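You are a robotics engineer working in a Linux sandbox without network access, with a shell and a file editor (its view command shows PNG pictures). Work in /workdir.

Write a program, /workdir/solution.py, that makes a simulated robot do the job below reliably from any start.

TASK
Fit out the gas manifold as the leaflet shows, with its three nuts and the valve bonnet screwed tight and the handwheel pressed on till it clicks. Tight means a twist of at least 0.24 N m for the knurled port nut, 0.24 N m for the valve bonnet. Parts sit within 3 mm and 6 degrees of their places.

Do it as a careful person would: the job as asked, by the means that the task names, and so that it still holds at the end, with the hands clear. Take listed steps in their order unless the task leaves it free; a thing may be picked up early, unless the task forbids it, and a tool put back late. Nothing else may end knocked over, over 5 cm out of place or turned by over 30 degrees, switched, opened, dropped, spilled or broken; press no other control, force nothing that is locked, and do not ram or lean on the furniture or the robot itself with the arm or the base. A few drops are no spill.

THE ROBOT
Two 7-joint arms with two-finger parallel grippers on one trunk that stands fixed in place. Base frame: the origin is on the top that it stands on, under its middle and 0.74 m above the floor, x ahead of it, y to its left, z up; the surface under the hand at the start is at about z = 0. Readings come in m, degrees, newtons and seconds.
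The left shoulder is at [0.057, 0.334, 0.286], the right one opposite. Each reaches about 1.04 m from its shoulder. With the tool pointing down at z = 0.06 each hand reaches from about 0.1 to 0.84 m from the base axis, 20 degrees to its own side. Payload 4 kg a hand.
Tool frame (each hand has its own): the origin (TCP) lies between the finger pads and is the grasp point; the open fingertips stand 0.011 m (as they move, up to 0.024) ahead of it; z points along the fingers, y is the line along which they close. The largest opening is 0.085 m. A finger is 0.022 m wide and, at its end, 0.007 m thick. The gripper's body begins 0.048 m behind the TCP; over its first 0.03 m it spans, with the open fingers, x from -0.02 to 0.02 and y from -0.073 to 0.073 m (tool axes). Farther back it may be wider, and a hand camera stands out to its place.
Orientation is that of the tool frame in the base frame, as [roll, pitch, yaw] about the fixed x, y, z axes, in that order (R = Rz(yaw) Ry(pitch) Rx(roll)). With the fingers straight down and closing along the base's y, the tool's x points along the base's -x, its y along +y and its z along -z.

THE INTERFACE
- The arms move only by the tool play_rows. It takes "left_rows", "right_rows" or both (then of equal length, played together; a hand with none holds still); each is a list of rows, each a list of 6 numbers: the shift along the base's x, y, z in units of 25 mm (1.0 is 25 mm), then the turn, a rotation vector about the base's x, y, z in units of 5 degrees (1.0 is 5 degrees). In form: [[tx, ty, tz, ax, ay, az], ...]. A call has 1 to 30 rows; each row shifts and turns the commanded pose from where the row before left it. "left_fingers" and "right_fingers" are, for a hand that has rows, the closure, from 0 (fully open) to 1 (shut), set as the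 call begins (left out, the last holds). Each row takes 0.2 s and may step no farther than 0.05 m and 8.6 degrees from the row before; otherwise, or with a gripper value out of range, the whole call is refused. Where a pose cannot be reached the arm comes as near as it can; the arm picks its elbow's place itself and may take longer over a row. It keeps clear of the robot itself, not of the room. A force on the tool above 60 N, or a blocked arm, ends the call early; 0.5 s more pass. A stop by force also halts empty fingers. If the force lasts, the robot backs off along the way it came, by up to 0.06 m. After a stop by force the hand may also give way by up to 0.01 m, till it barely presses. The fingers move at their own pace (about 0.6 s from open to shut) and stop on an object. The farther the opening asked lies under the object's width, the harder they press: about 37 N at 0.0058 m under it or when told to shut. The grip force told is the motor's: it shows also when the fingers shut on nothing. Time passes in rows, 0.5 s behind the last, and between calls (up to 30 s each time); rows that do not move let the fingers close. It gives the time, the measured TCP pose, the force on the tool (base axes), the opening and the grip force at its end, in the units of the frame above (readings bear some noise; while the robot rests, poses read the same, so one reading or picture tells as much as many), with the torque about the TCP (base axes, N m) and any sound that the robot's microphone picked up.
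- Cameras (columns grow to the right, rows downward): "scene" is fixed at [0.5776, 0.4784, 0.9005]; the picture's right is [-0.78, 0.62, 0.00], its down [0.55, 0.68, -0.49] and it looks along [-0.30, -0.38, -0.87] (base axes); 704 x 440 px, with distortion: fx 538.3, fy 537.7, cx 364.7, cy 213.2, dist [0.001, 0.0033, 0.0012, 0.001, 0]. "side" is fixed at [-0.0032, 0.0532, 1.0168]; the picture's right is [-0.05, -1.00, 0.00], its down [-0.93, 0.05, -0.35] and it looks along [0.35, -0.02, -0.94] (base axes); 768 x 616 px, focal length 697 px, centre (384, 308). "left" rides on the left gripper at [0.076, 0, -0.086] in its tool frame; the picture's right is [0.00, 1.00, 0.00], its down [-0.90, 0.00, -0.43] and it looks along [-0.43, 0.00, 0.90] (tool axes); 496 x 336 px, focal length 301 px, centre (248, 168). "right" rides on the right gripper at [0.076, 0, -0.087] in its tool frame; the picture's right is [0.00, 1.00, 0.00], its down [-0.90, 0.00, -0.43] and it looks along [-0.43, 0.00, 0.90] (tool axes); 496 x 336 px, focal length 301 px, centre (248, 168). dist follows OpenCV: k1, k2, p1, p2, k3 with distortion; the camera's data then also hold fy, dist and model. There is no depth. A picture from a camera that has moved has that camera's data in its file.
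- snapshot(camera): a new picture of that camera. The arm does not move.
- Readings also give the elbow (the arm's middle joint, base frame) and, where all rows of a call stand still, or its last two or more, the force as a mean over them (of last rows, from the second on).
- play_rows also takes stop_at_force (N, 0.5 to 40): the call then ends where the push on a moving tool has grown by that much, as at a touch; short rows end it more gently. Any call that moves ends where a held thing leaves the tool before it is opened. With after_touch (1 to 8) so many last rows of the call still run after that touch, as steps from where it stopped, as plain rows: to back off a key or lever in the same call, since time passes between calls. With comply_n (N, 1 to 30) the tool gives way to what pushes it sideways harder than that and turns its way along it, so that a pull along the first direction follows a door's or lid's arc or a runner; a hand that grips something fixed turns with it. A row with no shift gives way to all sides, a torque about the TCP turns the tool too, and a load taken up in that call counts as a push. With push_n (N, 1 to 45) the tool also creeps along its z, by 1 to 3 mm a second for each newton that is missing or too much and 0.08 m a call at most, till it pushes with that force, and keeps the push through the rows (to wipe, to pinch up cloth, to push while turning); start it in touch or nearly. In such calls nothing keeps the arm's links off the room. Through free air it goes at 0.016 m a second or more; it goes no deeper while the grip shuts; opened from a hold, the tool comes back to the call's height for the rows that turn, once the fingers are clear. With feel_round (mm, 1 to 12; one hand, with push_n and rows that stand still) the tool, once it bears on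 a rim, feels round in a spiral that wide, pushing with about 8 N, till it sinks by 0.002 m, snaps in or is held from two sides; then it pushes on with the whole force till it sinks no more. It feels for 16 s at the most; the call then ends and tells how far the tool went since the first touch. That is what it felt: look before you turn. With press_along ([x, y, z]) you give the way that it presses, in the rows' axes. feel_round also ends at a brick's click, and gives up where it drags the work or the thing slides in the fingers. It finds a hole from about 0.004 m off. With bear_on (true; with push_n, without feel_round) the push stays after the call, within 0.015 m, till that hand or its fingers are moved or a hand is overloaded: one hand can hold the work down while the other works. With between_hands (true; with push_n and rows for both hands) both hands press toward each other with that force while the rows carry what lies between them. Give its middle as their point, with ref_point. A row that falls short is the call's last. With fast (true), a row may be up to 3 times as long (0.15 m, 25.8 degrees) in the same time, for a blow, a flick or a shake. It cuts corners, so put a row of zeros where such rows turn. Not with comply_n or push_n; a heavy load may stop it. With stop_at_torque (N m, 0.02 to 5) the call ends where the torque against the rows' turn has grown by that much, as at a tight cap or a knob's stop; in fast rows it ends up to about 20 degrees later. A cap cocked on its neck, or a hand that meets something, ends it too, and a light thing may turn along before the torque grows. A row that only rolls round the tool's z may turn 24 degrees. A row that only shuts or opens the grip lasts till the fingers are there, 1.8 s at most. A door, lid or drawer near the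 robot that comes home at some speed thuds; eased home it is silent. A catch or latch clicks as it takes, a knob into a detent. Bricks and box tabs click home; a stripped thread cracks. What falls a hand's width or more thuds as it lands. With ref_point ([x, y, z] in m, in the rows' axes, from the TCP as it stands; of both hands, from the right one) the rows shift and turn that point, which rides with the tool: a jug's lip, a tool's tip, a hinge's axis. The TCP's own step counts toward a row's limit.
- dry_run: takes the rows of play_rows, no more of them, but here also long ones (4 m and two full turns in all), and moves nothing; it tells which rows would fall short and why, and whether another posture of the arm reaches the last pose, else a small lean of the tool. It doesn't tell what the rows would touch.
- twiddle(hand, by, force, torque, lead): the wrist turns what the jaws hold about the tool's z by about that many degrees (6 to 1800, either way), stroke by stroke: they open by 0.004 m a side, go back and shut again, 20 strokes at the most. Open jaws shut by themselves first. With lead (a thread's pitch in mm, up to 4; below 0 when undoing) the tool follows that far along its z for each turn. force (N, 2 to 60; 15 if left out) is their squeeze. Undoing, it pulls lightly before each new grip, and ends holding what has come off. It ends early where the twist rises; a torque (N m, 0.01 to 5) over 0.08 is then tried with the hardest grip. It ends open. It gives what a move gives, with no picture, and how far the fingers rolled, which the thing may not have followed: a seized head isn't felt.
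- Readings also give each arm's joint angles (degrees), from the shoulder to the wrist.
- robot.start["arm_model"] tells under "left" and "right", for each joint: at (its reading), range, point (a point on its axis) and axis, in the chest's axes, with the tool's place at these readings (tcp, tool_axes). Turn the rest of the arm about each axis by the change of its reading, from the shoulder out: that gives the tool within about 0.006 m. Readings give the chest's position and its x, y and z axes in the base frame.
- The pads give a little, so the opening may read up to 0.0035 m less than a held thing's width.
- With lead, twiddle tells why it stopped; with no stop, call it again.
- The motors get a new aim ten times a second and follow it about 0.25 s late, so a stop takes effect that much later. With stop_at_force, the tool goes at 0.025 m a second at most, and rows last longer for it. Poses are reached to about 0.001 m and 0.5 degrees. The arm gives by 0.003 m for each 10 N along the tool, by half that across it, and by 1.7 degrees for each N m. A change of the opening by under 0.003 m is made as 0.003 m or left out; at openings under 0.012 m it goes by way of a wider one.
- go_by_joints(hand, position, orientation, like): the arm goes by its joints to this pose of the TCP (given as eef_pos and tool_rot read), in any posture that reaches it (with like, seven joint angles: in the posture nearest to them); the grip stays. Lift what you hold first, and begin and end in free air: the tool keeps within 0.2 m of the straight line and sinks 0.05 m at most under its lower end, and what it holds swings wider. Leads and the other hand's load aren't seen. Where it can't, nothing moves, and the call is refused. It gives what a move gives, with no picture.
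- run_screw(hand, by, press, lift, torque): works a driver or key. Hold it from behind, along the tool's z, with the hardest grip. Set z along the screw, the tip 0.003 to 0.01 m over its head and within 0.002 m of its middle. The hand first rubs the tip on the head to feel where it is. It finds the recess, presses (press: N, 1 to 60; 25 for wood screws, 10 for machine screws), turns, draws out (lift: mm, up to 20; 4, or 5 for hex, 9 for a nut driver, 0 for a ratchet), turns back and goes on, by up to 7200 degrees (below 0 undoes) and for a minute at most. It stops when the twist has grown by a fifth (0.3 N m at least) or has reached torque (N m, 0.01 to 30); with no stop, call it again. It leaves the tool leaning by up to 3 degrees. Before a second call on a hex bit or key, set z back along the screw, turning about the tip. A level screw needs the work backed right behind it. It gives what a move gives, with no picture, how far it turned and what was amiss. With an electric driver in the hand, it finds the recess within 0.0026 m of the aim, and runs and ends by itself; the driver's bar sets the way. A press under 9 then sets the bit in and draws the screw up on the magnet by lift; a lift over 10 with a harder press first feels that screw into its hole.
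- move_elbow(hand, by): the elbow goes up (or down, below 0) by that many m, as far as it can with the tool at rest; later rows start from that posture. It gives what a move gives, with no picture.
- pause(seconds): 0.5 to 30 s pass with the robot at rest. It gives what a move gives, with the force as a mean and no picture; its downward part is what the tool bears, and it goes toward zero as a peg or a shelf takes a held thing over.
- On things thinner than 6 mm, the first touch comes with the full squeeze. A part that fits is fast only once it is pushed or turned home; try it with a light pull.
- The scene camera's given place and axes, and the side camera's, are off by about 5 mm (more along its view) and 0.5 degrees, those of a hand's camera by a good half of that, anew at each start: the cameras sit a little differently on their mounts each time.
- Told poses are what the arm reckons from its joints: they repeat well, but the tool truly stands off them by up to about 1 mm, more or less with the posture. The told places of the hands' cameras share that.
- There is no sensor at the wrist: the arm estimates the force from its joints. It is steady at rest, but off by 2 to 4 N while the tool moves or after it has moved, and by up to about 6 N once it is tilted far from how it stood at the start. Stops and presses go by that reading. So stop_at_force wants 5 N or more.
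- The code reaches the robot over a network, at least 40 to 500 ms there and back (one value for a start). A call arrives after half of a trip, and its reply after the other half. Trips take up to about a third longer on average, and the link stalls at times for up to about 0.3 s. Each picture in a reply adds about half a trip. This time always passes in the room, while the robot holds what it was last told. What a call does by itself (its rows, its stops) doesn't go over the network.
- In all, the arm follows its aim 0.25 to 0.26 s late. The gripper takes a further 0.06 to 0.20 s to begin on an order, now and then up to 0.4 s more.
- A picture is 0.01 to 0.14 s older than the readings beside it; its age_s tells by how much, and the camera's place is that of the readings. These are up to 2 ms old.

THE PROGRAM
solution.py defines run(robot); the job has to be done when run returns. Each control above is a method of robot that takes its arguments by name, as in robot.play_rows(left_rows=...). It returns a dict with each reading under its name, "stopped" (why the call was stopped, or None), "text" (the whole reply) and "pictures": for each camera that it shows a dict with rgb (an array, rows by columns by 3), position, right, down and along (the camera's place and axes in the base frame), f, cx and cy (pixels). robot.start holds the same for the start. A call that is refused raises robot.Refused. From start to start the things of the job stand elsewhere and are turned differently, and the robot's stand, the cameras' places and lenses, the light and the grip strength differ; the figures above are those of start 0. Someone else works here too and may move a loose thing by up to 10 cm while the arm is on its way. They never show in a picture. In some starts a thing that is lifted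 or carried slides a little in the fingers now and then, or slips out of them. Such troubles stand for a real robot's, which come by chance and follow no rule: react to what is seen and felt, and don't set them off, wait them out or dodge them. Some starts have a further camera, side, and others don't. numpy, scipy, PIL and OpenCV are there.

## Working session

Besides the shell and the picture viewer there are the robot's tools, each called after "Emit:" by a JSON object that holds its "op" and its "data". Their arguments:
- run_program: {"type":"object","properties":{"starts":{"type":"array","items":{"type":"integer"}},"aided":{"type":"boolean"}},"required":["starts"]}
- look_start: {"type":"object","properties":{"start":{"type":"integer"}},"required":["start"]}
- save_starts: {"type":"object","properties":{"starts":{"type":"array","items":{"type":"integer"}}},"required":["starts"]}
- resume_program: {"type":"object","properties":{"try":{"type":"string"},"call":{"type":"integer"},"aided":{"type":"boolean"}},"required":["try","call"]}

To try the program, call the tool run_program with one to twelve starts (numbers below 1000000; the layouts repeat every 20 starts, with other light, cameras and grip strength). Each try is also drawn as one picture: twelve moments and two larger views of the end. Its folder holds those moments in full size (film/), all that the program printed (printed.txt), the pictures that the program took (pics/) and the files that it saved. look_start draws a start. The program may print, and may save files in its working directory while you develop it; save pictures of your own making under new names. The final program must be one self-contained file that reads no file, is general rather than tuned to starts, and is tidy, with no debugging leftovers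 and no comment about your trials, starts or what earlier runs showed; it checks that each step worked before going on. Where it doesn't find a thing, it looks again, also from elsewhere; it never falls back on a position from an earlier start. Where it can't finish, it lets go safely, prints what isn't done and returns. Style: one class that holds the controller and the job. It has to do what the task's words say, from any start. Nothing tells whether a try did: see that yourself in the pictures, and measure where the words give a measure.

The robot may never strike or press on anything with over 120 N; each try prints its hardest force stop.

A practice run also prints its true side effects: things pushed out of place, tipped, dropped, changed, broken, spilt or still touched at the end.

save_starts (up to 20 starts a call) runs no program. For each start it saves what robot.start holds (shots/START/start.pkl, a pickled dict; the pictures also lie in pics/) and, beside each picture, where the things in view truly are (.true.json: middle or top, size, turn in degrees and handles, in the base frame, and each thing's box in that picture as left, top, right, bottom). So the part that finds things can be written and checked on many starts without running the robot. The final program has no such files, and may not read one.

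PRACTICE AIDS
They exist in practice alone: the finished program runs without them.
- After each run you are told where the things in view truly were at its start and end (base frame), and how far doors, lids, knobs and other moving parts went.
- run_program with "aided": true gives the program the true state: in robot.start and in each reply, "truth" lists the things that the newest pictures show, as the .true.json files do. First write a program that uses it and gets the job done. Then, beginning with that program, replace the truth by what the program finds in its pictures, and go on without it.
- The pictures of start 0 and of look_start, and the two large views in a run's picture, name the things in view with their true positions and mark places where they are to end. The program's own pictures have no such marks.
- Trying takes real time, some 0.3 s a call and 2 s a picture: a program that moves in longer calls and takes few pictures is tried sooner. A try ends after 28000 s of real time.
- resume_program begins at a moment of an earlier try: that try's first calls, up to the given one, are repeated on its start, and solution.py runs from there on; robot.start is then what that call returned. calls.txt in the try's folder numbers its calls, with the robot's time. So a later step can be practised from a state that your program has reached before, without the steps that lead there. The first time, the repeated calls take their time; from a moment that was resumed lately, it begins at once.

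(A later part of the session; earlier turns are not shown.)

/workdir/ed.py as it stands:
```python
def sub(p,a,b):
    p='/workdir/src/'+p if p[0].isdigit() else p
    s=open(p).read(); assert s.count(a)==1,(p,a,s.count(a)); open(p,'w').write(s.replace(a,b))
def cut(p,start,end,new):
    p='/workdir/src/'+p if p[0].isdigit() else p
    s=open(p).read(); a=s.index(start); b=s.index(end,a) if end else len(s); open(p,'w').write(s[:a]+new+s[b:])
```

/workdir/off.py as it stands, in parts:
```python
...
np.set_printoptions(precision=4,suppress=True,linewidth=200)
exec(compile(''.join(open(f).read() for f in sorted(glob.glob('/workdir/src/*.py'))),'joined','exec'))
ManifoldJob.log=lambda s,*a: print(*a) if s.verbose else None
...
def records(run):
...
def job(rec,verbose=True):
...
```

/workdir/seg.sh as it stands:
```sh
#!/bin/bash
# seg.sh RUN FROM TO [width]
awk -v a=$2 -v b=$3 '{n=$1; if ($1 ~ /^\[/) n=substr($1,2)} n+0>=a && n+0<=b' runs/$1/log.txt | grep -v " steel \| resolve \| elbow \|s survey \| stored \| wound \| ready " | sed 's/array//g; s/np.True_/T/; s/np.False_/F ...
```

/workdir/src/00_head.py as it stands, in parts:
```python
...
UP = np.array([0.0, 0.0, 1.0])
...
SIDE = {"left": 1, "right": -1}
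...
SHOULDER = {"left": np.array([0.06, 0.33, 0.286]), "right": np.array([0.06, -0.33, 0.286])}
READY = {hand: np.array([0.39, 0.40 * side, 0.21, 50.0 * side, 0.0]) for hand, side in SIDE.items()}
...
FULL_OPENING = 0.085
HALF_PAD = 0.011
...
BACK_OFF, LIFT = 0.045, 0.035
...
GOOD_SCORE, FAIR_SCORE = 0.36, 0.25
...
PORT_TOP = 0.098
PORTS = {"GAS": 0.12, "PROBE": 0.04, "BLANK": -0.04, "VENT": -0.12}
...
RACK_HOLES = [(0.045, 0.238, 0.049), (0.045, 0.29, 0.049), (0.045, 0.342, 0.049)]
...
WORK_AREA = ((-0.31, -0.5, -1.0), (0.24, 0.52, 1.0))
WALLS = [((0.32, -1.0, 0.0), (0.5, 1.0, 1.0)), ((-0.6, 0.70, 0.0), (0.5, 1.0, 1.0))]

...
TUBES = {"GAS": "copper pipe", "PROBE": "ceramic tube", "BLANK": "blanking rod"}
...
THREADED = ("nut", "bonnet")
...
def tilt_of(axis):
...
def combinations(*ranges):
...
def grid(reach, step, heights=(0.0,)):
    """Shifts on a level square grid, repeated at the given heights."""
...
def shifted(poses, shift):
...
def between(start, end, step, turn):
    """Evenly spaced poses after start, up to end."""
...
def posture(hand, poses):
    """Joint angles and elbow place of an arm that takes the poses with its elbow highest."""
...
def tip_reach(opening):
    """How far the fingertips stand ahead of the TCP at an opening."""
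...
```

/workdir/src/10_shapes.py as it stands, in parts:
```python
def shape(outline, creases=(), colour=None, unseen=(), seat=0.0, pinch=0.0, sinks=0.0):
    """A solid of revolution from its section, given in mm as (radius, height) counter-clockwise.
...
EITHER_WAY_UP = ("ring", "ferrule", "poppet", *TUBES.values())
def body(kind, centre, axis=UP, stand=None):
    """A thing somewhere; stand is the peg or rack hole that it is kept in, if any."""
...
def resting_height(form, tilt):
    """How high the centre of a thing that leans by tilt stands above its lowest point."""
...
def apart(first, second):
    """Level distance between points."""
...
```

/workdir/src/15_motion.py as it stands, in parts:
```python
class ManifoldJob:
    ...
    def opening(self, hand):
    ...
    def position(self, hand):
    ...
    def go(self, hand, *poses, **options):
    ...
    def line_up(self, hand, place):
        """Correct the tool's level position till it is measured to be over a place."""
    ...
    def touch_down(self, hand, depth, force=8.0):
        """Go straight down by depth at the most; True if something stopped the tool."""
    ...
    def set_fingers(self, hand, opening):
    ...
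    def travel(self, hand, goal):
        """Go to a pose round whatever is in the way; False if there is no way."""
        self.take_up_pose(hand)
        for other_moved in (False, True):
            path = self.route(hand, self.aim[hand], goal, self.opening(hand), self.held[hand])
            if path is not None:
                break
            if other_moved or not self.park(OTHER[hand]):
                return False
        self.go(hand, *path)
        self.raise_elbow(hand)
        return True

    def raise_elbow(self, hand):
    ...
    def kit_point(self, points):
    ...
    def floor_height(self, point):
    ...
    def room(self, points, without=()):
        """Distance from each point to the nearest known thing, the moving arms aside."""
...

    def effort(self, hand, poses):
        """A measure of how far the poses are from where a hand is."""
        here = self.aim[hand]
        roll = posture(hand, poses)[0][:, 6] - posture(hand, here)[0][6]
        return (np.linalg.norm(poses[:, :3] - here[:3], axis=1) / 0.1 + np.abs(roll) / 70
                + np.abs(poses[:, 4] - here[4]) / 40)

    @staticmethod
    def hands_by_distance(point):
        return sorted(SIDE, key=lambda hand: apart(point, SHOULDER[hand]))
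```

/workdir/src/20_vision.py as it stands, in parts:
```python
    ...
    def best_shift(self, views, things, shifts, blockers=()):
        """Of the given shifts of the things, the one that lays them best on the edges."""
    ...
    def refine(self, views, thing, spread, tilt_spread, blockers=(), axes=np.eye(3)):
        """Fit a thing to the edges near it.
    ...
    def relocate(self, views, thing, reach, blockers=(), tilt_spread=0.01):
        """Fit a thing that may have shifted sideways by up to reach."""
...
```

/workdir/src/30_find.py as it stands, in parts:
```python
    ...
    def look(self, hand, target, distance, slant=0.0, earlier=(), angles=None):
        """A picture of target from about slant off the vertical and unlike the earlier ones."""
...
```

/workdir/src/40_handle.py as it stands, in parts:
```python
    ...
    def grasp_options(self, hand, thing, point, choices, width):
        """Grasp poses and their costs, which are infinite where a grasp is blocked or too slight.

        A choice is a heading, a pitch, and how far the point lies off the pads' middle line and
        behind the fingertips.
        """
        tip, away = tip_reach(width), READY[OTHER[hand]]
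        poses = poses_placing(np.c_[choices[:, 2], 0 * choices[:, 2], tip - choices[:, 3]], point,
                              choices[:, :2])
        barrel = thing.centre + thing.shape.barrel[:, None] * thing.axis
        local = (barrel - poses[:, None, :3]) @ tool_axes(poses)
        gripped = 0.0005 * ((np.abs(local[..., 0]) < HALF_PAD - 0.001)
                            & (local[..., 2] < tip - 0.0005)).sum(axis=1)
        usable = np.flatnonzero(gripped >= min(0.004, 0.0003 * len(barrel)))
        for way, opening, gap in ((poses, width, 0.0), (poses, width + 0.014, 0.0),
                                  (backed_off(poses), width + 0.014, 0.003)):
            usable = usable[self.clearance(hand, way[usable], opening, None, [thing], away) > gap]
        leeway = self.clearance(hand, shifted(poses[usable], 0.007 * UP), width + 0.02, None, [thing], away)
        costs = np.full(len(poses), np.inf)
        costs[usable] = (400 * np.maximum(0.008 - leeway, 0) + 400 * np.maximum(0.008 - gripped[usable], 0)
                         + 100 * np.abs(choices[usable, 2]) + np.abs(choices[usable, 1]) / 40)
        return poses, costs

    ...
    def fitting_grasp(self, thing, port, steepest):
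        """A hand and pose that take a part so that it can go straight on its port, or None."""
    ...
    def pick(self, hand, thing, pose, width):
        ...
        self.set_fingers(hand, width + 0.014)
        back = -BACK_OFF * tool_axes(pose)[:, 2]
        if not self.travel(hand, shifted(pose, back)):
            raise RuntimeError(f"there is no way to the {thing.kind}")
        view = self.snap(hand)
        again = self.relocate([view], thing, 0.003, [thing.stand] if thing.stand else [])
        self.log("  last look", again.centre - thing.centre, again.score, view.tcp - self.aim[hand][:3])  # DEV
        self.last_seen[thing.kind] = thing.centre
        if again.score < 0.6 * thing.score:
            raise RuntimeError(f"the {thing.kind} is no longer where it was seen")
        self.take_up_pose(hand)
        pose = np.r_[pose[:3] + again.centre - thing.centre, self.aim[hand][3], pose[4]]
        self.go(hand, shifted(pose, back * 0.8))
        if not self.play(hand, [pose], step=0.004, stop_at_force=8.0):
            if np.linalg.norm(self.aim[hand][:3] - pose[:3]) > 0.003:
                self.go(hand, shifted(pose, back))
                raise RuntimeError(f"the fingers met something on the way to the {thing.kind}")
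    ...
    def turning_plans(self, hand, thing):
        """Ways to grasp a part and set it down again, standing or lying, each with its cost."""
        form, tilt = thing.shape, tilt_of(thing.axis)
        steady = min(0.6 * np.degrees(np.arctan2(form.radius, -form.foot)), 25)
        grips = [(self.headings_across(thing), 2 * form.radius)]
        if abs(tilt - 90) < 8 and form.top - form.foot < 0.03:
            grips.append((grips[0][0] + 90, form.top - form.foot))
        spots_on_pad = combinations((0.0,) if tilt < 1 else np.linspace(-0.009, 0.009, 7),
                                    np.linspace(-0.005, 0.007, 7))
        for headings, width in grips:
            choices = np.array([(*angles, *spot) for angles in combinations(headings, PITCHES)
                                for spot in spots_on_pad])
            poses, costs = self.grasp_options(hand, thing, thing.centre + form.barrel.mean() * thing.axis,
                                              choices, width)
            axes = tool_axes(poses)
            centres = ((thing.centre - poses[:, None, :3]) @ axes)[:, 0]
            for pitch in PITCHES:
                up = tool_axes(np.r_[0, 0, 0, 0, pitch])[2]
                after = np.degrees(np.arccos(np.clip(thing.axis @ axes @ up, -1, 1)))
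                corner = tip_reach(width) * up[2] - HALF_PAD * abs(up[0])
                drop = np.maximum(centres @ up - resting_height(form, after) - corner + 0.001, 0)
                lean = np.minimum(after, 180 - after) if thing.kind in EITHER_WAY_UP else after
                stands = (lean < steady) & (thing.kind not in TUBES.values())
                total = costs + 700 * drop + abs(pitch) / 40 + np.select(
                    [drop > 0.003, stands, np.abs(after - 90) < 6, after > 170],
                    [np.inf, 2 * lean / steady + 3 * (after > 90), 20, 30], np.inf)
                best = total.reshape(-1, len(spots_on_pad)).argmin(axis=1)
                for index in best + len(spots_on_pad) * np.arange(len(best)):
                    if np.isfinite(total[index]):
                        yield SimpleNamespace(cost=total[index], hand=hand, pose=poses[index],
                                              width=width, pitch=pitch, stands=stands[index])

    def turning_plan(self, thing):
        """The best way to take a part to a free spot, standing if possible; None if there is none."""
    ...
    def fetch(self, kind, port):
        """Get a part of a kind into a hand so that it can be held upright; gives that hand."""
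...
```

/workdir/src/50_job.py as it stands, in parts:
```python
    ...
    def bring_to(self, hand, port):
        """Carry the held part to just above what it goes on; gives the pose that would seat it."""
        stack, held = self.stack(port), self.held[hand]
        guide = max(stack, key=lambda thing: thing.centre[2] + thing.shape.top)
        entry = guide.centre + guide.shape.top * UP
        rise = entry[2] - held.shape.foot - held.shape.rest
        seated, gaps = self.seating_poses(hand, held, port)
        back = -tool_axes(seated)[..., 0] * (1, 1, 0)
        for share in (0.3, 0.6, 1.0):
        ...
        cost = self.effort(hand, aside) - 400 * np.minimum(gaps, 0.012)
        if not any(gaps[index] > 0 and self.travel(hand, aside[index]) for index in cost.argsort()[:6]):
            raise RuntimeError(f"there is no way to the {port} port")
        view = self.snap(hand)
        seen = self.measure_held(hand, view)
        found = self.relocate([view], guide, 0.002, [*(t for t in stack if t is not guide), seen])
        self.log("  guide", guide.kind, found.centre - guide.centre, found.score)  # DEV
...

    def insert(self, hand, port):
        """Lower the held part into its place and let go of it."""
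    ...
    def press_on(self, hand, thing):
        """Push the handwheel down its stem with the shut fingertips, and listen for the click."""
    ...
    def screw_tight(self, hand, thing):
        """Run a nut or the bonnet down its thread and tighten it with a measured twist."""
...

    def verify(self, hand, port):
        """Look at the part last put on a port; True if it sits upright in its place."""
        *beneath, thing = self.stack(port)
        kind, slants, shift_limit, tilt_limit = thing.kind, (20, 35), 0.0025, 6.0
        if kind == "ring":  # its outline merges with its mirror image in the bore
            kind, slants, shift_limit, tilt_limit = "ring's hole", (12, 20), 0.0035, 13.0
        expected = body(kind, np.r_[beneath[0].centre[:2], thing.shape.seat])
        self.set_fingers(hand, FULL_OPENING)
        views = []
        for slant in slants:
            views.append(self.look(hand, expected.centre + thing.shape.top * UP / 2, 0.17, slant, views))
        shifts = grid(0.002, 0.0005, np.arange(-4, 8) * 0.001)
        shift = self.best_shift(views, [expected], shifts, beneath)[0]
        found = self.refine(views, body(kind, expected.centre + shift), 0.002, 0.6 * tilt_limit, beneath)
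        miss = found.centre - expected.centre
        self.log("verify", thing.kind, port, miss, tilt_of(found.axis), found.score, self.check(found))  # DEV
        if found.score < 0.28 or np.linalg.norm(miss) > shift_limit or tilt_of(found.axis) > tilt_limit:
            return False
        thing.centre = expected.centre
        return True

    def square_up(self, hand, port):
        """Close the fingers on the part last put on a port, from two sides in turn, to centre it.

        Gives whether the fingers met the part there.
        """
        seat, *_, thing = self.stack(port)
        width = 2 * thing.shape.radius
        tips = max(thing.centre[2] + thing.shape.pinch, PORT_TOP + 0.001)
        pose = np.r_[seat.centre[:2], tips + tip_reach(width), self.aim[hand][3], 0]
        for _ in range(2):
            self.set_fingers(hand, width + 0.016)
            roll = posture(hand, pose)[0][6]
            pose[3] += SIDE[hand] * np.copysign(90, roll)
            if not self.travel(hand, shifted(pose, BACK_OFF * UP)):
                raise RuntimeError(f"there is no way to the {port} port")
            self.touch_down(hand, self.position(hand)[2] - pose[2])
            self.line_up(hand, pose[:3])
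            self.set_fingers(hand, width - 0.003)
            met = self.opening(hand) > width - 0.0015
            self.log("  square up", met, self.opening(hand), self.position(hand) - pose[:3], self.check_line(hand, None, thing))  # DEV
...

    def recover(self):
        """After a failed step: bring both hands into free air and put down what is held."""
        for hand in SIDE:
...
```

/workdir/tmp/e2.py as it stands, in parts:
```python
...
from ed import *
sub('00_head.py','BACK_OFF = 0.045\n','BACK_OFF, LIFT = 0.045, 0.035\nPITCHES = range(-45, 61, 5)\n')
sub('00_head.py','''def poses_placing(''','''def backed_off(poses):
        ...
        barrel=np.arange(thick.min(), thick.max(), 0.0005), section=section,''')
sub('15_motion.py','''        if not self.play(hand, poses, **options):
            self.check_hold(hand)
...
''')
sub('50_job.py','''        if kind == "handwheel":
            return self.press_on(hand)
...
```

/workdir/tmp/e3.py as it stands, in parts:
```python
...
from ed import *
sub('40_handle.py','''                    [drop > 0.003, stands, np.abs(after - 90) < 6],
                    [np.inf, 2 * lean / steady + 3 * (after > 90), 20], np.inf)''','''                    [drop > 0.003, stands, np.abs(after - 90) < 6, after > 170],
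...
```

```bash
cd /workdir && cat > t14.py <<'E'
import re,glob,collections,sys
D=collections.defaultdict(list)
for f in sorted(glob.glob('runs/01[89]*/log.txt')+glob.glob('runs/02*/log.txt')):
    L=open(f).read().split('\n')
    for i,l in enumerate(L):
        m=re.search(r'inspected ([a-z ]+) \[.*\] (\S+) \| TRUE',l)
        if m: kind,sc=m.group(1),float(m.group(2))
        m=re.search(r'last look \[(.*?)\] (\S+)',l)
        if m: D[kind].append(f"{sc:.2f}>{float(m.group(2)):.2f}"+('!'+f[5:16] if 'no longer' in L[i+1] else ''))
for k,v in D.items(): print(k,' '.join(v))
E
python t14.py; ./seg.sh 020_start23 222 240 160
```

```text
poppet 0.64>0.63 0.72>0.77 0.71>0.75 0.71>0.76 0.71>0.74 0.70>0.68 0.70>0.63 0.65>0.74 0.62>0.53 0.57>0.61 0.61>0.69
bonnet 0.63>0.64 0.49>0.61 0.40>0.52 0.54>0.55 0.46>0.53 0.55>0.49
handwheel 0.66>0.80 0.70>0.77 0.73>0.71 0.65>0.71 0.62>0.59 0.67>0.48
nut 0.64>0.72 0.69>0.66 0.78>0.73 0.68>0.69 0.76>0.69 0.71>0.66 0.71>0.70 0.55>0.64 0.68>0.66 0.62>0.64 0.63>0.64
ring 0.77>0.82 0.78>0.81 0.77>0.81 0.77>0.80 0.79>0.79 0.76>0.77 0.80>0.83 0.81>0.81 0.81>0.82 0.77>0.82 0.78>0.80 0.75>0.81 0.77>0.77 0.76>0.79 0.78>0.82 0.70>0.78 0.77>0.77 0.78>0.82 0.79>0.83 0.82>0.84 0.78>0.81 0.80>0.82 0.82>0.84 0.80>0.79 0.84>0.80 0.81>0.77 0.78>0.80 0.76>0.78 0.77>0.78 0.79>0.80 0.79>0.76 0.77>0.79
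ferrule 0.66>0.76 0.62>0.57 0.56>0.66 0.75>0.73 0.65>0.71 0.57>0.68 0.67>0.71 0.54>0.00!020_start23 0.65>0.56 0.60>0.75 0.58>0.61 0.60>0.66 0.60>0.02!020_start24 0.72>0.74 0.61>0.66 0.69>0.74 0.61>0.70 0.65>0.67 0.66>0.69 0.57>0.65 0.63>0.71 0.51>0.51 0.56>0.60 0.58>0.61 0.61>0.61 0.60>0.57 0.50>0.67
copper pipe 0.67>0.68 0.61>0.71 0.51>0.57 0.52>0.61
ceramic tube 0.41>0.38 0.66>0.55 0.31>0.27 0.56>0.63 0.37>0.43 0.35>0.29 0.53>0.48
blanking rod 0.58>0.60 0.71>0.38!020_start31 0.48>0.39 0.35>0.49 0.50>0.54 0.51>0.54 0.64>0.64 0.54>0.29!020_start39 0.63>0.40
225 p67 445s inspected ferrule [.2446 .3247 .0169] 4.2808e-05 [-. -. 1.] .5417 | TRUE [.245, .324, .017] tilt 0 err [-.4 .7 -.1]
225 p67 445s grasp left [ .2487 .3198 .0386 130. -15. ] -14.9999 12.2510
229 p68 464s  last look [ .0026 .003 -. ] .0046 [-.0006 .0003 -. ]
229 p68 464s TROUBLE the ferrule is no longer where it was seen
235 p70 473s inspect: nothing at ferrule [.2446 .3247 .0169]
```

```bash
cd /workdir && grep -c " elbow " runs/020*/log.txt | tr '\n' ' '; grep -h " elbow \|wound" runs/020_start3[19]/log.txt runs/020_start2[13]/log.txt | sed 's/\([ [(-]\)0\./\1./g' | cut -c1-150 | head -40; sed -n '296,300p' runs/020_start23/calls.txt | cut -c1-300
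```

```text
runs/020_start21/log.txt:4 runs/020_start22/log.txt:5 runs/020_start23/log.txt:9 runs/020_start24/log.txt:8 runs/020_start26/log.txt:4 runs/020_start27/log.txt:4 runs/020_start31/log.txt:16 runs/020_start37/log.txt:2 runs/020_start38/log.txt:17 runs/020_start39/log.txt:21 17 p7 38s wound left [-31.6239 3.5529 -37.9 -.832 10.7 .6792 -11.6761]
31 p13 68s wound right [-30.2239 3.5529 -36.4 -1.132 10.2 1.1792 -10.9761]
176 p54 325s  elbow right [ .282 -.2389 .6309] [ .2224 -.18 .644 ] [.2559, -.2149, .64] [-.0003 .0005 .0005]
263 p75 520s  elbow left [.392 .294 .5418] [.3119 .4544 .5993] [.3269, .424, .5971] [ .001 -.0007 .0001]
283 p80 565s  elbow left [.0969 .006 .551 ] [.1758 .0406 .5687] [.148, .0289, .566] [ .0004 -.0004 .0002]
304 p84 658s  elbow left [.267 .6812 .392 ] [.3566 .477 .5458] [.3352, .521, .54] [ . -.0015 .0013]
311 p85 672s  elbow left [.186 .055 .579] [.2493 .1114 .5917] [.2112, .0769, .5869] [ .0002 -.0005 -.0002]
366 p101 791s  elbow left [.3441 .3209 .5959] [.3236 .3958 .6073] [.3351, .3541, .604] [-.0004 -.0005 -.0003]
436 p109 975s wound right [-24.1239 2.1529 -28.4 -.932 7.4 .5792 -7.8761]
442 p110 988s  elbow left [.298 .284 .6298] [.2563 .2152 .6401] [.286, .265, .6349] [.0008 .0011 .0001]
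449 p112 1008s  elbow left [.023 .1017 .6369] [.1312 .1548 .6619] [.0812, .1319, .657] [-.0001 .0011 -.0004]
464 p114 1038s  elbow left [.1479 .1021 .6281] [.216 .2162 .6599] [.1832, .167, .6541] [.0006 .0001 .0001]
506 p114 1123s  elbow left [.2881 .3089 .639 ] [.2165 .2238 .6619] [.24, .2551, .6591] [-.0002 .0001 -.0005]
592 p127 1302s  elbow right [ .2219 -.538 .6142] [ .2491 -.3764 .659 ] [.229, -.4731, .6429] [.0002 .0004 .0004]
595 p128 1310s  elbow right [ .2999 -.4391 .614 ] [ .2971 -.3369 .6336] [.2971, -.3821, .6291] [ .0006 .0004 -.0003]
624 p134 1364s  elbow right [ .258 -.3981 .651 ] [ .2444 -.3075 .6636] [.2542, -.3739, .6569] [.0005 .0003 .0013]
627 p135 1373s  elbow right [ .36 -.4599 .5508] [ .2854 -.2716 .6365] [.3012, -.3239, .6309] [.0003 .0011 .0006]
630 p136 1380s  elbow right [ .2868 -.5391 .5723] [ .325 -.4512 .5895] [.3111, -.4841, .5869] [-.0002 .0001 -.0003]
697 p139 1510s  elbow right [ .156 -.161 .6589] [ .1991 -.2275 .6697] [.1671, -.1808, .664] [.0009 .0003 .0005]
17 p7 36s wound left [-43.7239 7.8529 -55. -1.432 18.1 2.5792 -19.4761]
31 p13 63s wound right [-33.5239 4.2529 -40.8 -1.132 11.8 .9792 -12.8761]
46 p19 89s  elbow left [.2709 .3101 .6491] [.2224 .2375 .663 ] [.249, .282, .6592] [ .0007 .0006 -.0002]
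134 p44 228s  elbow left [.296 .289 .6311] [.2497 .2158 .6438] [.2751, .258, .6399] [ .0003 -.0009 -. ]
202 p61 348s  elbow left [.347 .4409 .5729] [.2035 .534 .6249] [.2451, .5059, .6198] [ .0008 .0012 -.0001]
237 p69 407s  elbow left [.2361 .1689 .6329] [.1662 .1373 .6447] [.202, .1551, .6409] [ .0002 -.0006 .0004]
271 p77 491s  elbow left [.1481 .0121 .5469] [.2117 .045 .5559] [.168, .0219, .5521] [-.0005 -. -.0003]
291 p82 535s  elbow left [.292 .403 .629] [.282 .3156 .6432] [.287, .3581, .6389] [ .0009 -.0005 .0002]
313 p87 604s  elbow left [ .118 -.0061 .5331] [.2116 .0453 .5562] [.1691, .0221, .5511] [ .0007 .0001 -.0006]
327 p91 629s  elbow left [.0871 .136 .658 ] [.1643 .227 .6805] [.1241, .183, .6748] [ .0011 .001 -.0004]
340 p93 647s  elbow left [.035 .066 .612] [.1447 .1137 .6369] [.11, .099, .6339] [-.0004 .0004 -.0005]
408 p113 771s  elbow left [.3271 .404 .603 ] [.2835 .2706 .6375] [.299, .3209, .632] [-. -.0001 .0004]
484 p121 933s  elbow right [ .1309 -.064 .6042] [ .2006 -.1179 .6211] [.1649, -.0917, .6171] [ .0002 .0001 -.0008]
488 p123 941s wound right [-40.8239 6.2529 -49.9 -.932 15.5 1.4792 -16.6761]
496 p125 958s  elbow left [.3029 .3451 .6289] [.2375 .2367 .6559] [.2602, .276, .6522] [-.0006 . -.0008]
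515 p128 1004s  elbow left [.073 .0281 .5791] [.192 .1956 .6623] [.157, .1549, .6558] [ .0016 -.0016 -.0021]
562 p128 1085s  elbow left [.261 .2691 .6509] [.1937 .2052 .665 ] [.225, .238, .662] [-.0006 -.0001 .0005]
592 p135 1145s  elbow right [ .251 -.28 .6581] [ .1863 -.2176 .6713] [.2251, -.257, .6659] [.0001 .0002 . ]
635 p135 1221s  elbow right [ .1261 -.1622 .666 ] [ .1753 -.2176 .6748] [.133, -.1709, .6692] [-. -.0001 .0006]
670 p146 1272s  elbow right [ .245 -.298 .662] [ .2248 -.368 .6713] [.239, -.3179, .667] [ .0003 .001 -.0002]
690 p149 1308s  elbow right [ .2281 -.335 .672 ] [ .1728 -.2595 .6852] [.2018, -.303, .6808] [ .0002 .0005 -.0002]
296 644.8 s play_rows
297 651.8 s play_rows
298 654.0 s play_rows
299 655.6 s play_rows
300 657.0 s play_rows
```

```bash
cd /workdir && grep -B6 -A6 LOST runs/018_start17/log.txt | grep -v steel | cut -c1-230 | sed 's/\([ [(-]\)0\./\1./g'; python - <<'E'
import re,glob,numpy as np
f2=lambda s:np.array([float(x) for x in s.split()])
for f in sorted(glob.glob('/workdir/runs/01[5-9]*/log.txt')+glob.glob('/workdir/runs/02*/log.txt')):
    n=0
    for l in open(f):
        m=re.search(r'lifted .*TRUE held \[(.*?)\]',l)
        if m: t0=f2(m.group(1))
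        m=re.search(r' held \[(.*?)\] \[(.*?)\] was \[(.*?)\].*TRUE held \[(.*?)\] tilt (\S+)',l)
        if m:
            n+=1; a,w,t=f2(m.group(1)),f2(m.group(3)),f2(m.group(4))
            if np.linalg.norm(t-t0)>0.002 or np.linalg.norm(a-w)>0.002: print(f[14:26],l.split()[0],a,w,t0,t,m.group(5))
    print(f[14:26],n,end='; ')
E
```

```text
213 p71 380s  resolve poppet [(1, .28), (88, .71), (92, .7), (88, .65), (78, .64), (83, .68), (55, .45)]
213 p71 380s inspected poppet [ .5076 -.1909 .0074] 88.4923 [ .8611 -.5078 .0263] .7136 | TRUE [.508, -.191, .007] tilt 90 err [-.4 .1 .4]
213 p71 380s TROUBLE no grasp was found for the poppet
213 p71 380s LOST poppet [ .4633 -.2638 .1018] .0852
216 p71 387s  elbow right [ .262 -.3561 .654 ] [ .2444 -.2875 .6618] [.259, -.3431, .6569] [ .0001 -.0003 .0002]
219 p72 391s  elbow right [ .2852 -.35 .6412] [ .2446 -.2605 .6577] [.263, -.304, .654] [ .0002 -.0001 .0003]
222 p74 397s  resolve poppet [(6, .33), (95, .61), (85, .6), (83, .59), (85, .6), (82, .53), (97, .55)]
015_start0/l 137 [-0.0097 -0.0001  0.0342] [-0.0001  0.      0.0215] [ 0.0027 -0.0006  0.0199] [ 0.0022 -0.      0.0199] 8
015_start0/l 158 [-0.0049  0.0001  0.0273] [-0.0003  0.      0.0211] [ 0.0016 -0.0001  0.0205] [0.0014 0.0006 0.0208] 2
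015_start0/l 3; 016_start0/l 76 [0.0003 0.0003 0.0188] [0.0003 0.     0.0208] [0.0002 0.0001 0.0194] [0.0003 0.0002 0.0203] 7
016_start0/l 121 [ 0.0003 -0.0003  0.0188] [0.0002 0.     0.0214] [ 0.0002 -0.0005  0.0193] [ 0.0002 -0.0005  0.0202] 4
016_start0/l 649 [ 0.0001 -0.0003  0.0261] [0.0002 0.     0.0287] [0.001  0.     0.0289] [ 0.0002 -0.0002  0.0281] 1
016_start0/l 823 [-0.0016 -0.      0.02  ] [-0.0001  0.      0.0177] [-0.0007 -0.0008  0.0176] [-0.001  -0.0008  0.018 ] 1
016_start0/l 19; 017_start1/l 0; 017_start17/ 0; 017_start18/ 0; 017_start2/l 0; 017_start3/l 0; 017_start7/l 0; 018_start17/ 6; 018_start18/ 221 [-0.0004 -0.      0.0142] [-0.0005 -0.0001  0.0161] [-0.0011  0.0006  0.0169] [0.0003 0.0002 0.0144] 0
018_start18/ 9; 018_start7/l 6; 020_start21/ 127 [-0.0001 -0.      0.0176] [-0.      0.      0.0215] [-0.0004  0.0011  0.0194] [-0.0003  0.0006  0.0193] 12
020_start21/ 195 [0.0033 0.0006 0.0216] [0.0032 0.     0.0229] [ 0.0017 -0.0006  0.0243] [ 0.0038 -0.0002  0.0243] 161
020_start21/ 6; 020_start22/ 101 [-0.0003  0.0001  0.0186] [-0.0002  0.      0.0213] [-0.001   0.0001  0.021 ] [-0.0009 -0.0001  0.021 ] 2
020_start22/ 3; 020_start23/ 103 [ 0.0004 -0.0005  0.0177] [0.0004 0.     0.0212] [0.0014 0.0012 0.0184] [0.0016 0.0001 0.0183] 4
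020_start23/ 129 [-0.0003 -0.0003  0.0195] [-0.0004  0.      0.0218] [0.001  0.0002 0.0202] [0.0006 0.0009 0.0204] 3
020_start23/ 278 [-0.0003  0.0005  0.0416] [0.0001 0.     0.0365] [0.0016 0.0001 0.0407] [ 0.0013 -0.0009  0.041 ] 0
020_start23/ 8; 020_start24/ 6; 020_start26/ 78 [0.     0.0004 0.0204] [0.0001 0.     0.0226] [0.0004 0.0004 0.0204] [0.0003 0.0006 0.0208] 9
020_start26/ 143 [0.0006 0.0005 0.019 ] [0.0005 0.     0.0215] [-0.0006 -0.      0.0208] [-0.0004  0.0003  0.0204] 6
020_start26/ 3; 020_start27/ 144 [-0.0001  0.0006  0.0194] [-0.0001  0.      0.0215] [ 0.0013 -0.0003  0.0198] [ 0.0015 -0.0003  0.02  ] 13
020_start27/ 3; 020_start31/ 284 [-0.0097  0.0001  0.0275] [-0.01    0.      0.0311] [-0.0101  0.0006  0.0318] [-0.0096 -0.      0.0323] 0
020_start31/ 312 [ 0.0073 -0.      0.0393] [0.     0.     0.0274] [ 0.0004 -0.0003  0.0283] [ 0.0007 -0.0005  0.0285] 85
020_start31/ 341 [-0.0098 -0.0008  0.0311] [-0.0097  0.      0.0345] [-0.0093 -0.0009  0.0328] [-0.0097 -0.0012  0.0324] 2
020_start31/ 18; 020_start37/ 5; 020_start38/ 9; 020_start39/ 314 [0.0036 0.0011 0.0352] [0.0003 0.     0.0289] [ 0.0014 -0.0004  0.0293] [ 0.0007 -0.0004  0.0299] 85
020_start39/ 409 [-0.0092  0.0005  0.0293] [-0.009   0.      0.0323] [-0.0084 -0.0002  0.0307] [-0.0084  0.0005  0.0308] 1
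020_start39/ 21; 
```

```bash
cd /workdir && python - <<'E'
from ed import *
sub('00_head.py','''WALLS = [((0.32, -1.0, 0.0), (0.5, 1.0, 1.0)), ((-0.6, 0.70, 0.0), (0.5, 1.0, 1.0))]''',
'''WALLS = [((0.32, -1.0, 0.0), (0.5, 1.0, 1.0)), ((-0.6, 0.70, 0.0), (0.5, 1.0, 1.0)),
         ((-0.6, 0.65, 0.42), (0.5, 1.0, 1.0))]  # the last leaves the elbow room to swing''')
sub('15_motion.py','''        self.go(hand, *path)
        self.raise_elbow(hand)
        return True
''','''        self.follow(hand, path)
        return True

    def follow(self, hand, path):
        """Go along a path in parts, since the elbow sinks sideways while the tool rolls."""
        start = self.aim[hand]
        poses = np.concatenate([between(*leg, 1.0, 60.0) for leg in zip([start, *path], path)])
        rolled = np.abs(np.diff(poses[:, 3], prepend=start[3])).cumsum()
        for part in np.split(poses, np.flatnonzero(np.diff(rolled // 100)) + 1):
            self.go(hand, *part)
            self.raise_elbow(hand)
''')
sub('15_motion.py','''        self.go(hand, *path)
        wound =''','''        self.follow(hand, path)
        wound =''')
cut('15_motion.py','    @staticmethod\n    def hands_by_distance',None,'''    @staticmethod
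    def hands_for(point):
        """The nearer hand, and then the other unless it would have to reach round the trunk."""
        near, far = sorted(SIDE, key=lambda hand: apart(point, SHOULDER[hand]))
        ahead, across = np.abs(point - SHOULDER[far])[:2]
        return [near, far] if across < 2 * ahead else [near]

''')
import glob
for f in glob.glob('src/*.py'):
    s=open(f).read(); open(f,'w').write(s.replace('hands_by_distance','hands_for'))
sub('40_handle.py','''        gripped = 0.0005 * ((np.abs(local[..., 0]) < HALF_PAD - 0.001)
                            & (local[..., 2] < tip - 0.0005)).sum(axis=1)
''','''        depths = np.minimum(tip - local[..., 2], HALF_PAD - 0.0005 - np.abs(local[..., 0]))
        gripped = 0.0005 * (depths > 0.0005).sum(axis=1)
''')
sub('40_handle.py','''        costs[usable] = (400 * np.maximum(0.008 - leeway, 0) + 400 * np.maximum(0.008 - gripped[usable], 0)
                         + 100 * np.abs(choices[usable, 2]) + np.abs(choices[usable, 1]) / 40)
''','''        lacks = (0.008 - leeway, 0.008 - gripped[usable], 3 * (0.004 - depths[usable].max(axis=1)))
        costs[usable] = (400 * np.maximum(lacks, 0).sum(axis=0) + 100 * np.abs(choices[usable, 2])
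                         + np.abs(choices[usable, 1]) / 40)
''')
sub('40_handle.py','again.score < 0.6 * thing.score','again.score < 0.42 * thing.score')
sub('40_handle.py','''        spots_on_pad = combinations((0.0,) if tilt < 1 else np.linspace(-0.009, 0.009, 7),
                                    np.linspace(-0.005, 0.007, 7))
''','''        spots_on_pad = combinations((-0.006, 0.0, 0.006) if tilt < 1 else np.linspace(-0.009, 0.009, 7),
                                    np.linspace(-0.005, 0.007, 7))
''')
sub('40_handle.py','''                lean = np.minimum(after, 180 - after) if thing.kind in EITHER_WAY_UP else after
                stands = (lean < steady) & (thing.kind not in TUBES.values())
                total = costs + 700 * drop + abs(pitch) / 40 + np.select(
                    [drop > 0.003, stands, np.abs(after - 90) < 6, after > 170],
                    [np.inf, 2 * lean / steady + 3 * (after > 90), 20, 30], np.inf)
''','''                stands = (after < steady) & (thing.kind not in TUBES.values())
                total = costs + 700 * drop + abs(pitch) / 40 + np.select(
                    [drop > 0.003, stands, np.abs(after - 90) < 6, after > 170],
                    [np.inf, 2 * after / steady, 20, 30], np.inf)
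''')
sub('50_job.py','for index in cost.argsort()[:6]):','for index in cost.argsort()):')
sub('50_job.py','found = self.relocate([view], guide, 0.002,','found = self.relocate([view], guide, 0.003,')
cut('50_job.py','    def verify(','    def recover(','''    def verify(self, hand, port):
        """Look at the part last put on a port; gives whether it shows, and whether it sits right."""
        *beneath, thing = self.stack(port)
        kind, slants, reach, tilt_limit = thing.kind, (20, 35), 0.004, 6.0
        if kind == "ring":  # its outline merges with its mirror image in the bore
            kind, slants, reach, tilt_limit = "ring's hole", (12, 20), 0.002, 13.0
        expected = body(kind, np.r_[beneath[0].centre[:2], thing.shape.seat])
        self.set_fingers(hand, FULL_OPENING)
        views = []
        for slant in slants:
            views.append(self.look(hand, expected.centre + thing.shape.top * UP / 2, 0.17, slant, views))
        shift = self.best_shift(views, [expected], grid(reach, 0.0005, np.arange(-4, 8) * 0.001), beneath)[0]
        found = self.refine(views, body(kind, expected.centre + shift), 0.002, 0.6 * tilt_limit, beneath)
        aside, high = (found.centre - expected.centre) * (1, 1, 0), found.centre[2] - thing.shape.seat
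        self.log("verify", thing.kind, port, aside[:2], high, tilt_of(found.axis), found.score, self.check(found))  # DEV
        shows = found.score > (GOOD_SCORE if thing.kind == "ring" else FAIR_SCORE)
        if not (shows and abs(high) < 0.0026 and tilt_of(found.axis) < tilt_limit
                and np.linalg.norm(aside) < (0.0025 if kind == "ferrule" else reach + 0.0015)):
            return shows, False
        thing.centre = expected.centre
        if kind in THREADED:  # the manifold slides a little while they are turned
            self.kit_origin = self.kit_origin + aside
            for part in itertools.chain(*self.fitted.values()):
                part.centre = part.centre + aside
        return True, True

    def square_up(self, hand, port):
        """Close the fingers on the part last put on a port, from two sides in turn, to centre it.

        Over a ring they slide on the port's rim and sweep in whatever of it stands out.  Gives
        whether the fingers met the part.
        """
        seat, *_, thing = self.stack(port)
        width = 2 * thing.shape.radius
        if thing.kind == "ring":
            tips, wide, narrow = PORT_TOP - 0.0025, width + 0.003, width - 0.005
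        else:
            tips = max(thing.centre[2] + thing.shape.pinch, PORT_TOP + 0.001)
            wide, narrow = width + 0.016, width - 0.003
        pose = np.r_[seat.centre[:2], tips + tip_reach(width), self.aim[hand][3], 0]
        self.set_fingers(hand, wide)
        for _ in range(2):
            pose[3] += SIDE[hand] * np.copysign(90, posture(hand, pose)[0][6])
            if not self.travel(hand, shifted(pose, BACK_OFF * UP)):
                raise RuntimeError(f"there is no way to the {port} port")
            self.line_up(hand, pose[:3])
            self.touch_down(hand, self.position(hand)[2] - pose[2])
            self.set_fingers(hand, narrow)
            met = self.opening(hand) > width - 0.0015
            self.log("  square up", met, self.opening(hand), self.position(hand) - pose[:3], self.reading[hand + "_wrist_force"], self.check_line(hand, None, thing))  # DEV
            if met:
                self.touch_down(hand, 0.004)
            self.set_fingers(hand, wide)
            self.go(hand, shifted(self.aim[hand], BACK_OFF * UP), step=0.012)
        return met

    def fit(self, kind, port):
        """Carry out one step of the leaflet, or go on with it where it was left."""
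        stack = self.fitted[port]
        if not stack or stack[-1].kind != kind:
            self.insert(self.fetch(kind, port), port)
        hand, thing = self.in_use, stack[-1]
        for _ in range(3):
            if kind == "ring":
                self.square_up(hand, port)
            elif kind in THREADED:
                self.screw_tight(hand, thing)
            elif kind == "handwheel" and not thing.clicked:
                self.press_on(hand, thing)
            shows, sits_right = self.verify(hand, port)
            if sits_right and (thing.clicked or kind != "handwheel"):
                return
            if not (shows if kind == "ring" else self.square_up(hand, port)):
                self.last_seen[kind] = stack.pop().centre
                break
        raise RuntimeError(f"the {kind} does not sit right at the {port} port")

''')
E
cat > t15.py <<'E'
# reach map: which plan is found for a standing part at each place
from off import *
import multiprocessing as mp
rec=records('020_start24')[72]
def one(a):
    kind,kit,x,y=a
    j=job(rec,False); j.aim={h:READY[h].copy() for h in SIDE}; j.kit_origin=np.array([*kit,0.]); j.kit_yaw=0
    j.fitted={p:[] for p in PORTS}
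    j.loose=[body('blanking rod',p,stand=body('rack hole',p)) for p in j.kit_point(RACK_HOLES)]
    t=body(kind,[x,y,0]); fl={j.floor_height(t.centre+d) for d in grid(t.shape.radius,t.shape.radius)}
    t.centre[2]=j.floor_height(t.centre)+resting_height(t.shape,0)
    if len(fl)>1 and t.centre[2]<max(fl)+resting_height(t.shape,0)-0.001 or j.room((t.centre+0.03*UP)[None])[0]<t.shape.radius+0.003: return ' '
    j.loose.append(t); port='VENT' if kind in ('poppet','bonnet','handwheel') else 'PROBE'
    g=j.fitting_grasp(t,port,20)
    if g: return g[0][0]
    p=j.turning_plan(t)
    if p and p.stands: return p.hand[0].upper()
    g=j.fitting_grasp(t,port,55)
    return 's' if g else 't' if p else '#'
if __name__=='__main__':
    kind=sys.argv[1]; kit=eval(sys.argv[2]); xs=eval(sys.argv[3]); ys=eval(sys.argv[4])
    with mp.Pool(2) as P:
        print('     ',''.join(str(int(round(abs(y)*100))//10) for y in ys)); print('     ',''.join(str(int(round(abs(y)*100))%10) for y in ys))
        for x in xs: print(f'{x:.3f}',''.join(P.map(one,[(kind,kit,x,y) for y in ys],1)),flush=True)
E
export OMP_NUM_THREADS=1; time python t15.py ferrule "(0.415,-0.02)" "[0.26,0.22,0.193,0.16,0.13,0.1,0.07,0.04]" "np.arange(0.52,-0.01,-0.04)"
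```

```text
      54443322211000
      28406284062840
0.260 llllllllllllll
0.220 llllllllllllll
0.193 llllLLllllllll
0.160 lllLLLLLllllll
0.130 llLLLLLLllllll
0.100 llLL  LLLlllLL
0.070 lLL#   LLllLLL
0.040 tLL#   LLlLL  
real	1m17.374s
user	1m54.516s
sys	0m0.388s
```

```bash
cd /workdir && python build.py && export OMP_NUM_THREADS=1; time python t15.py nut "(0.365,-0.02)" "[0.28,0.22,0.18,0.14,0.1,0.06]" "np.arange(0.2,-0.5,-0.05)"; python t15.py bonnet "(0.415,-0.12)" "[0.66,0.62,0.58,0.54,0.5,0.46,0.38,0.3]" "np.arange(-0.1,-0.62,-0.05)"; python t15.py poppet "(0.415,0.03)" "[0.62,0.58,0.54,0.5,0.46,0.38,0.3]" "np.arange(-0.0,-0.5,-0.05)"
```

```text
1751 lines
      21100011223344
      05050505050505
0.280 lllllrrrrrrrrr
0.220 lllllrrrrrrrrr
0.180 lllllrrrrrRRrr
0.140              r
0.100 LllLLRrrRR  RR
0.060 LlL   RrRR  RR
      11223344556
      05050505050
0.660       Rrrrr
0.620       Rrrrr
0.580       rrrrr
0.540          rr
0.500 rrrrrrrrrrr
Still running in the background as job /tmp/bash_jobs.1000/89346651f9c6 (pid 4837).
real	0m22.328s
user	0m35.623s
sys	0m0.325s
```

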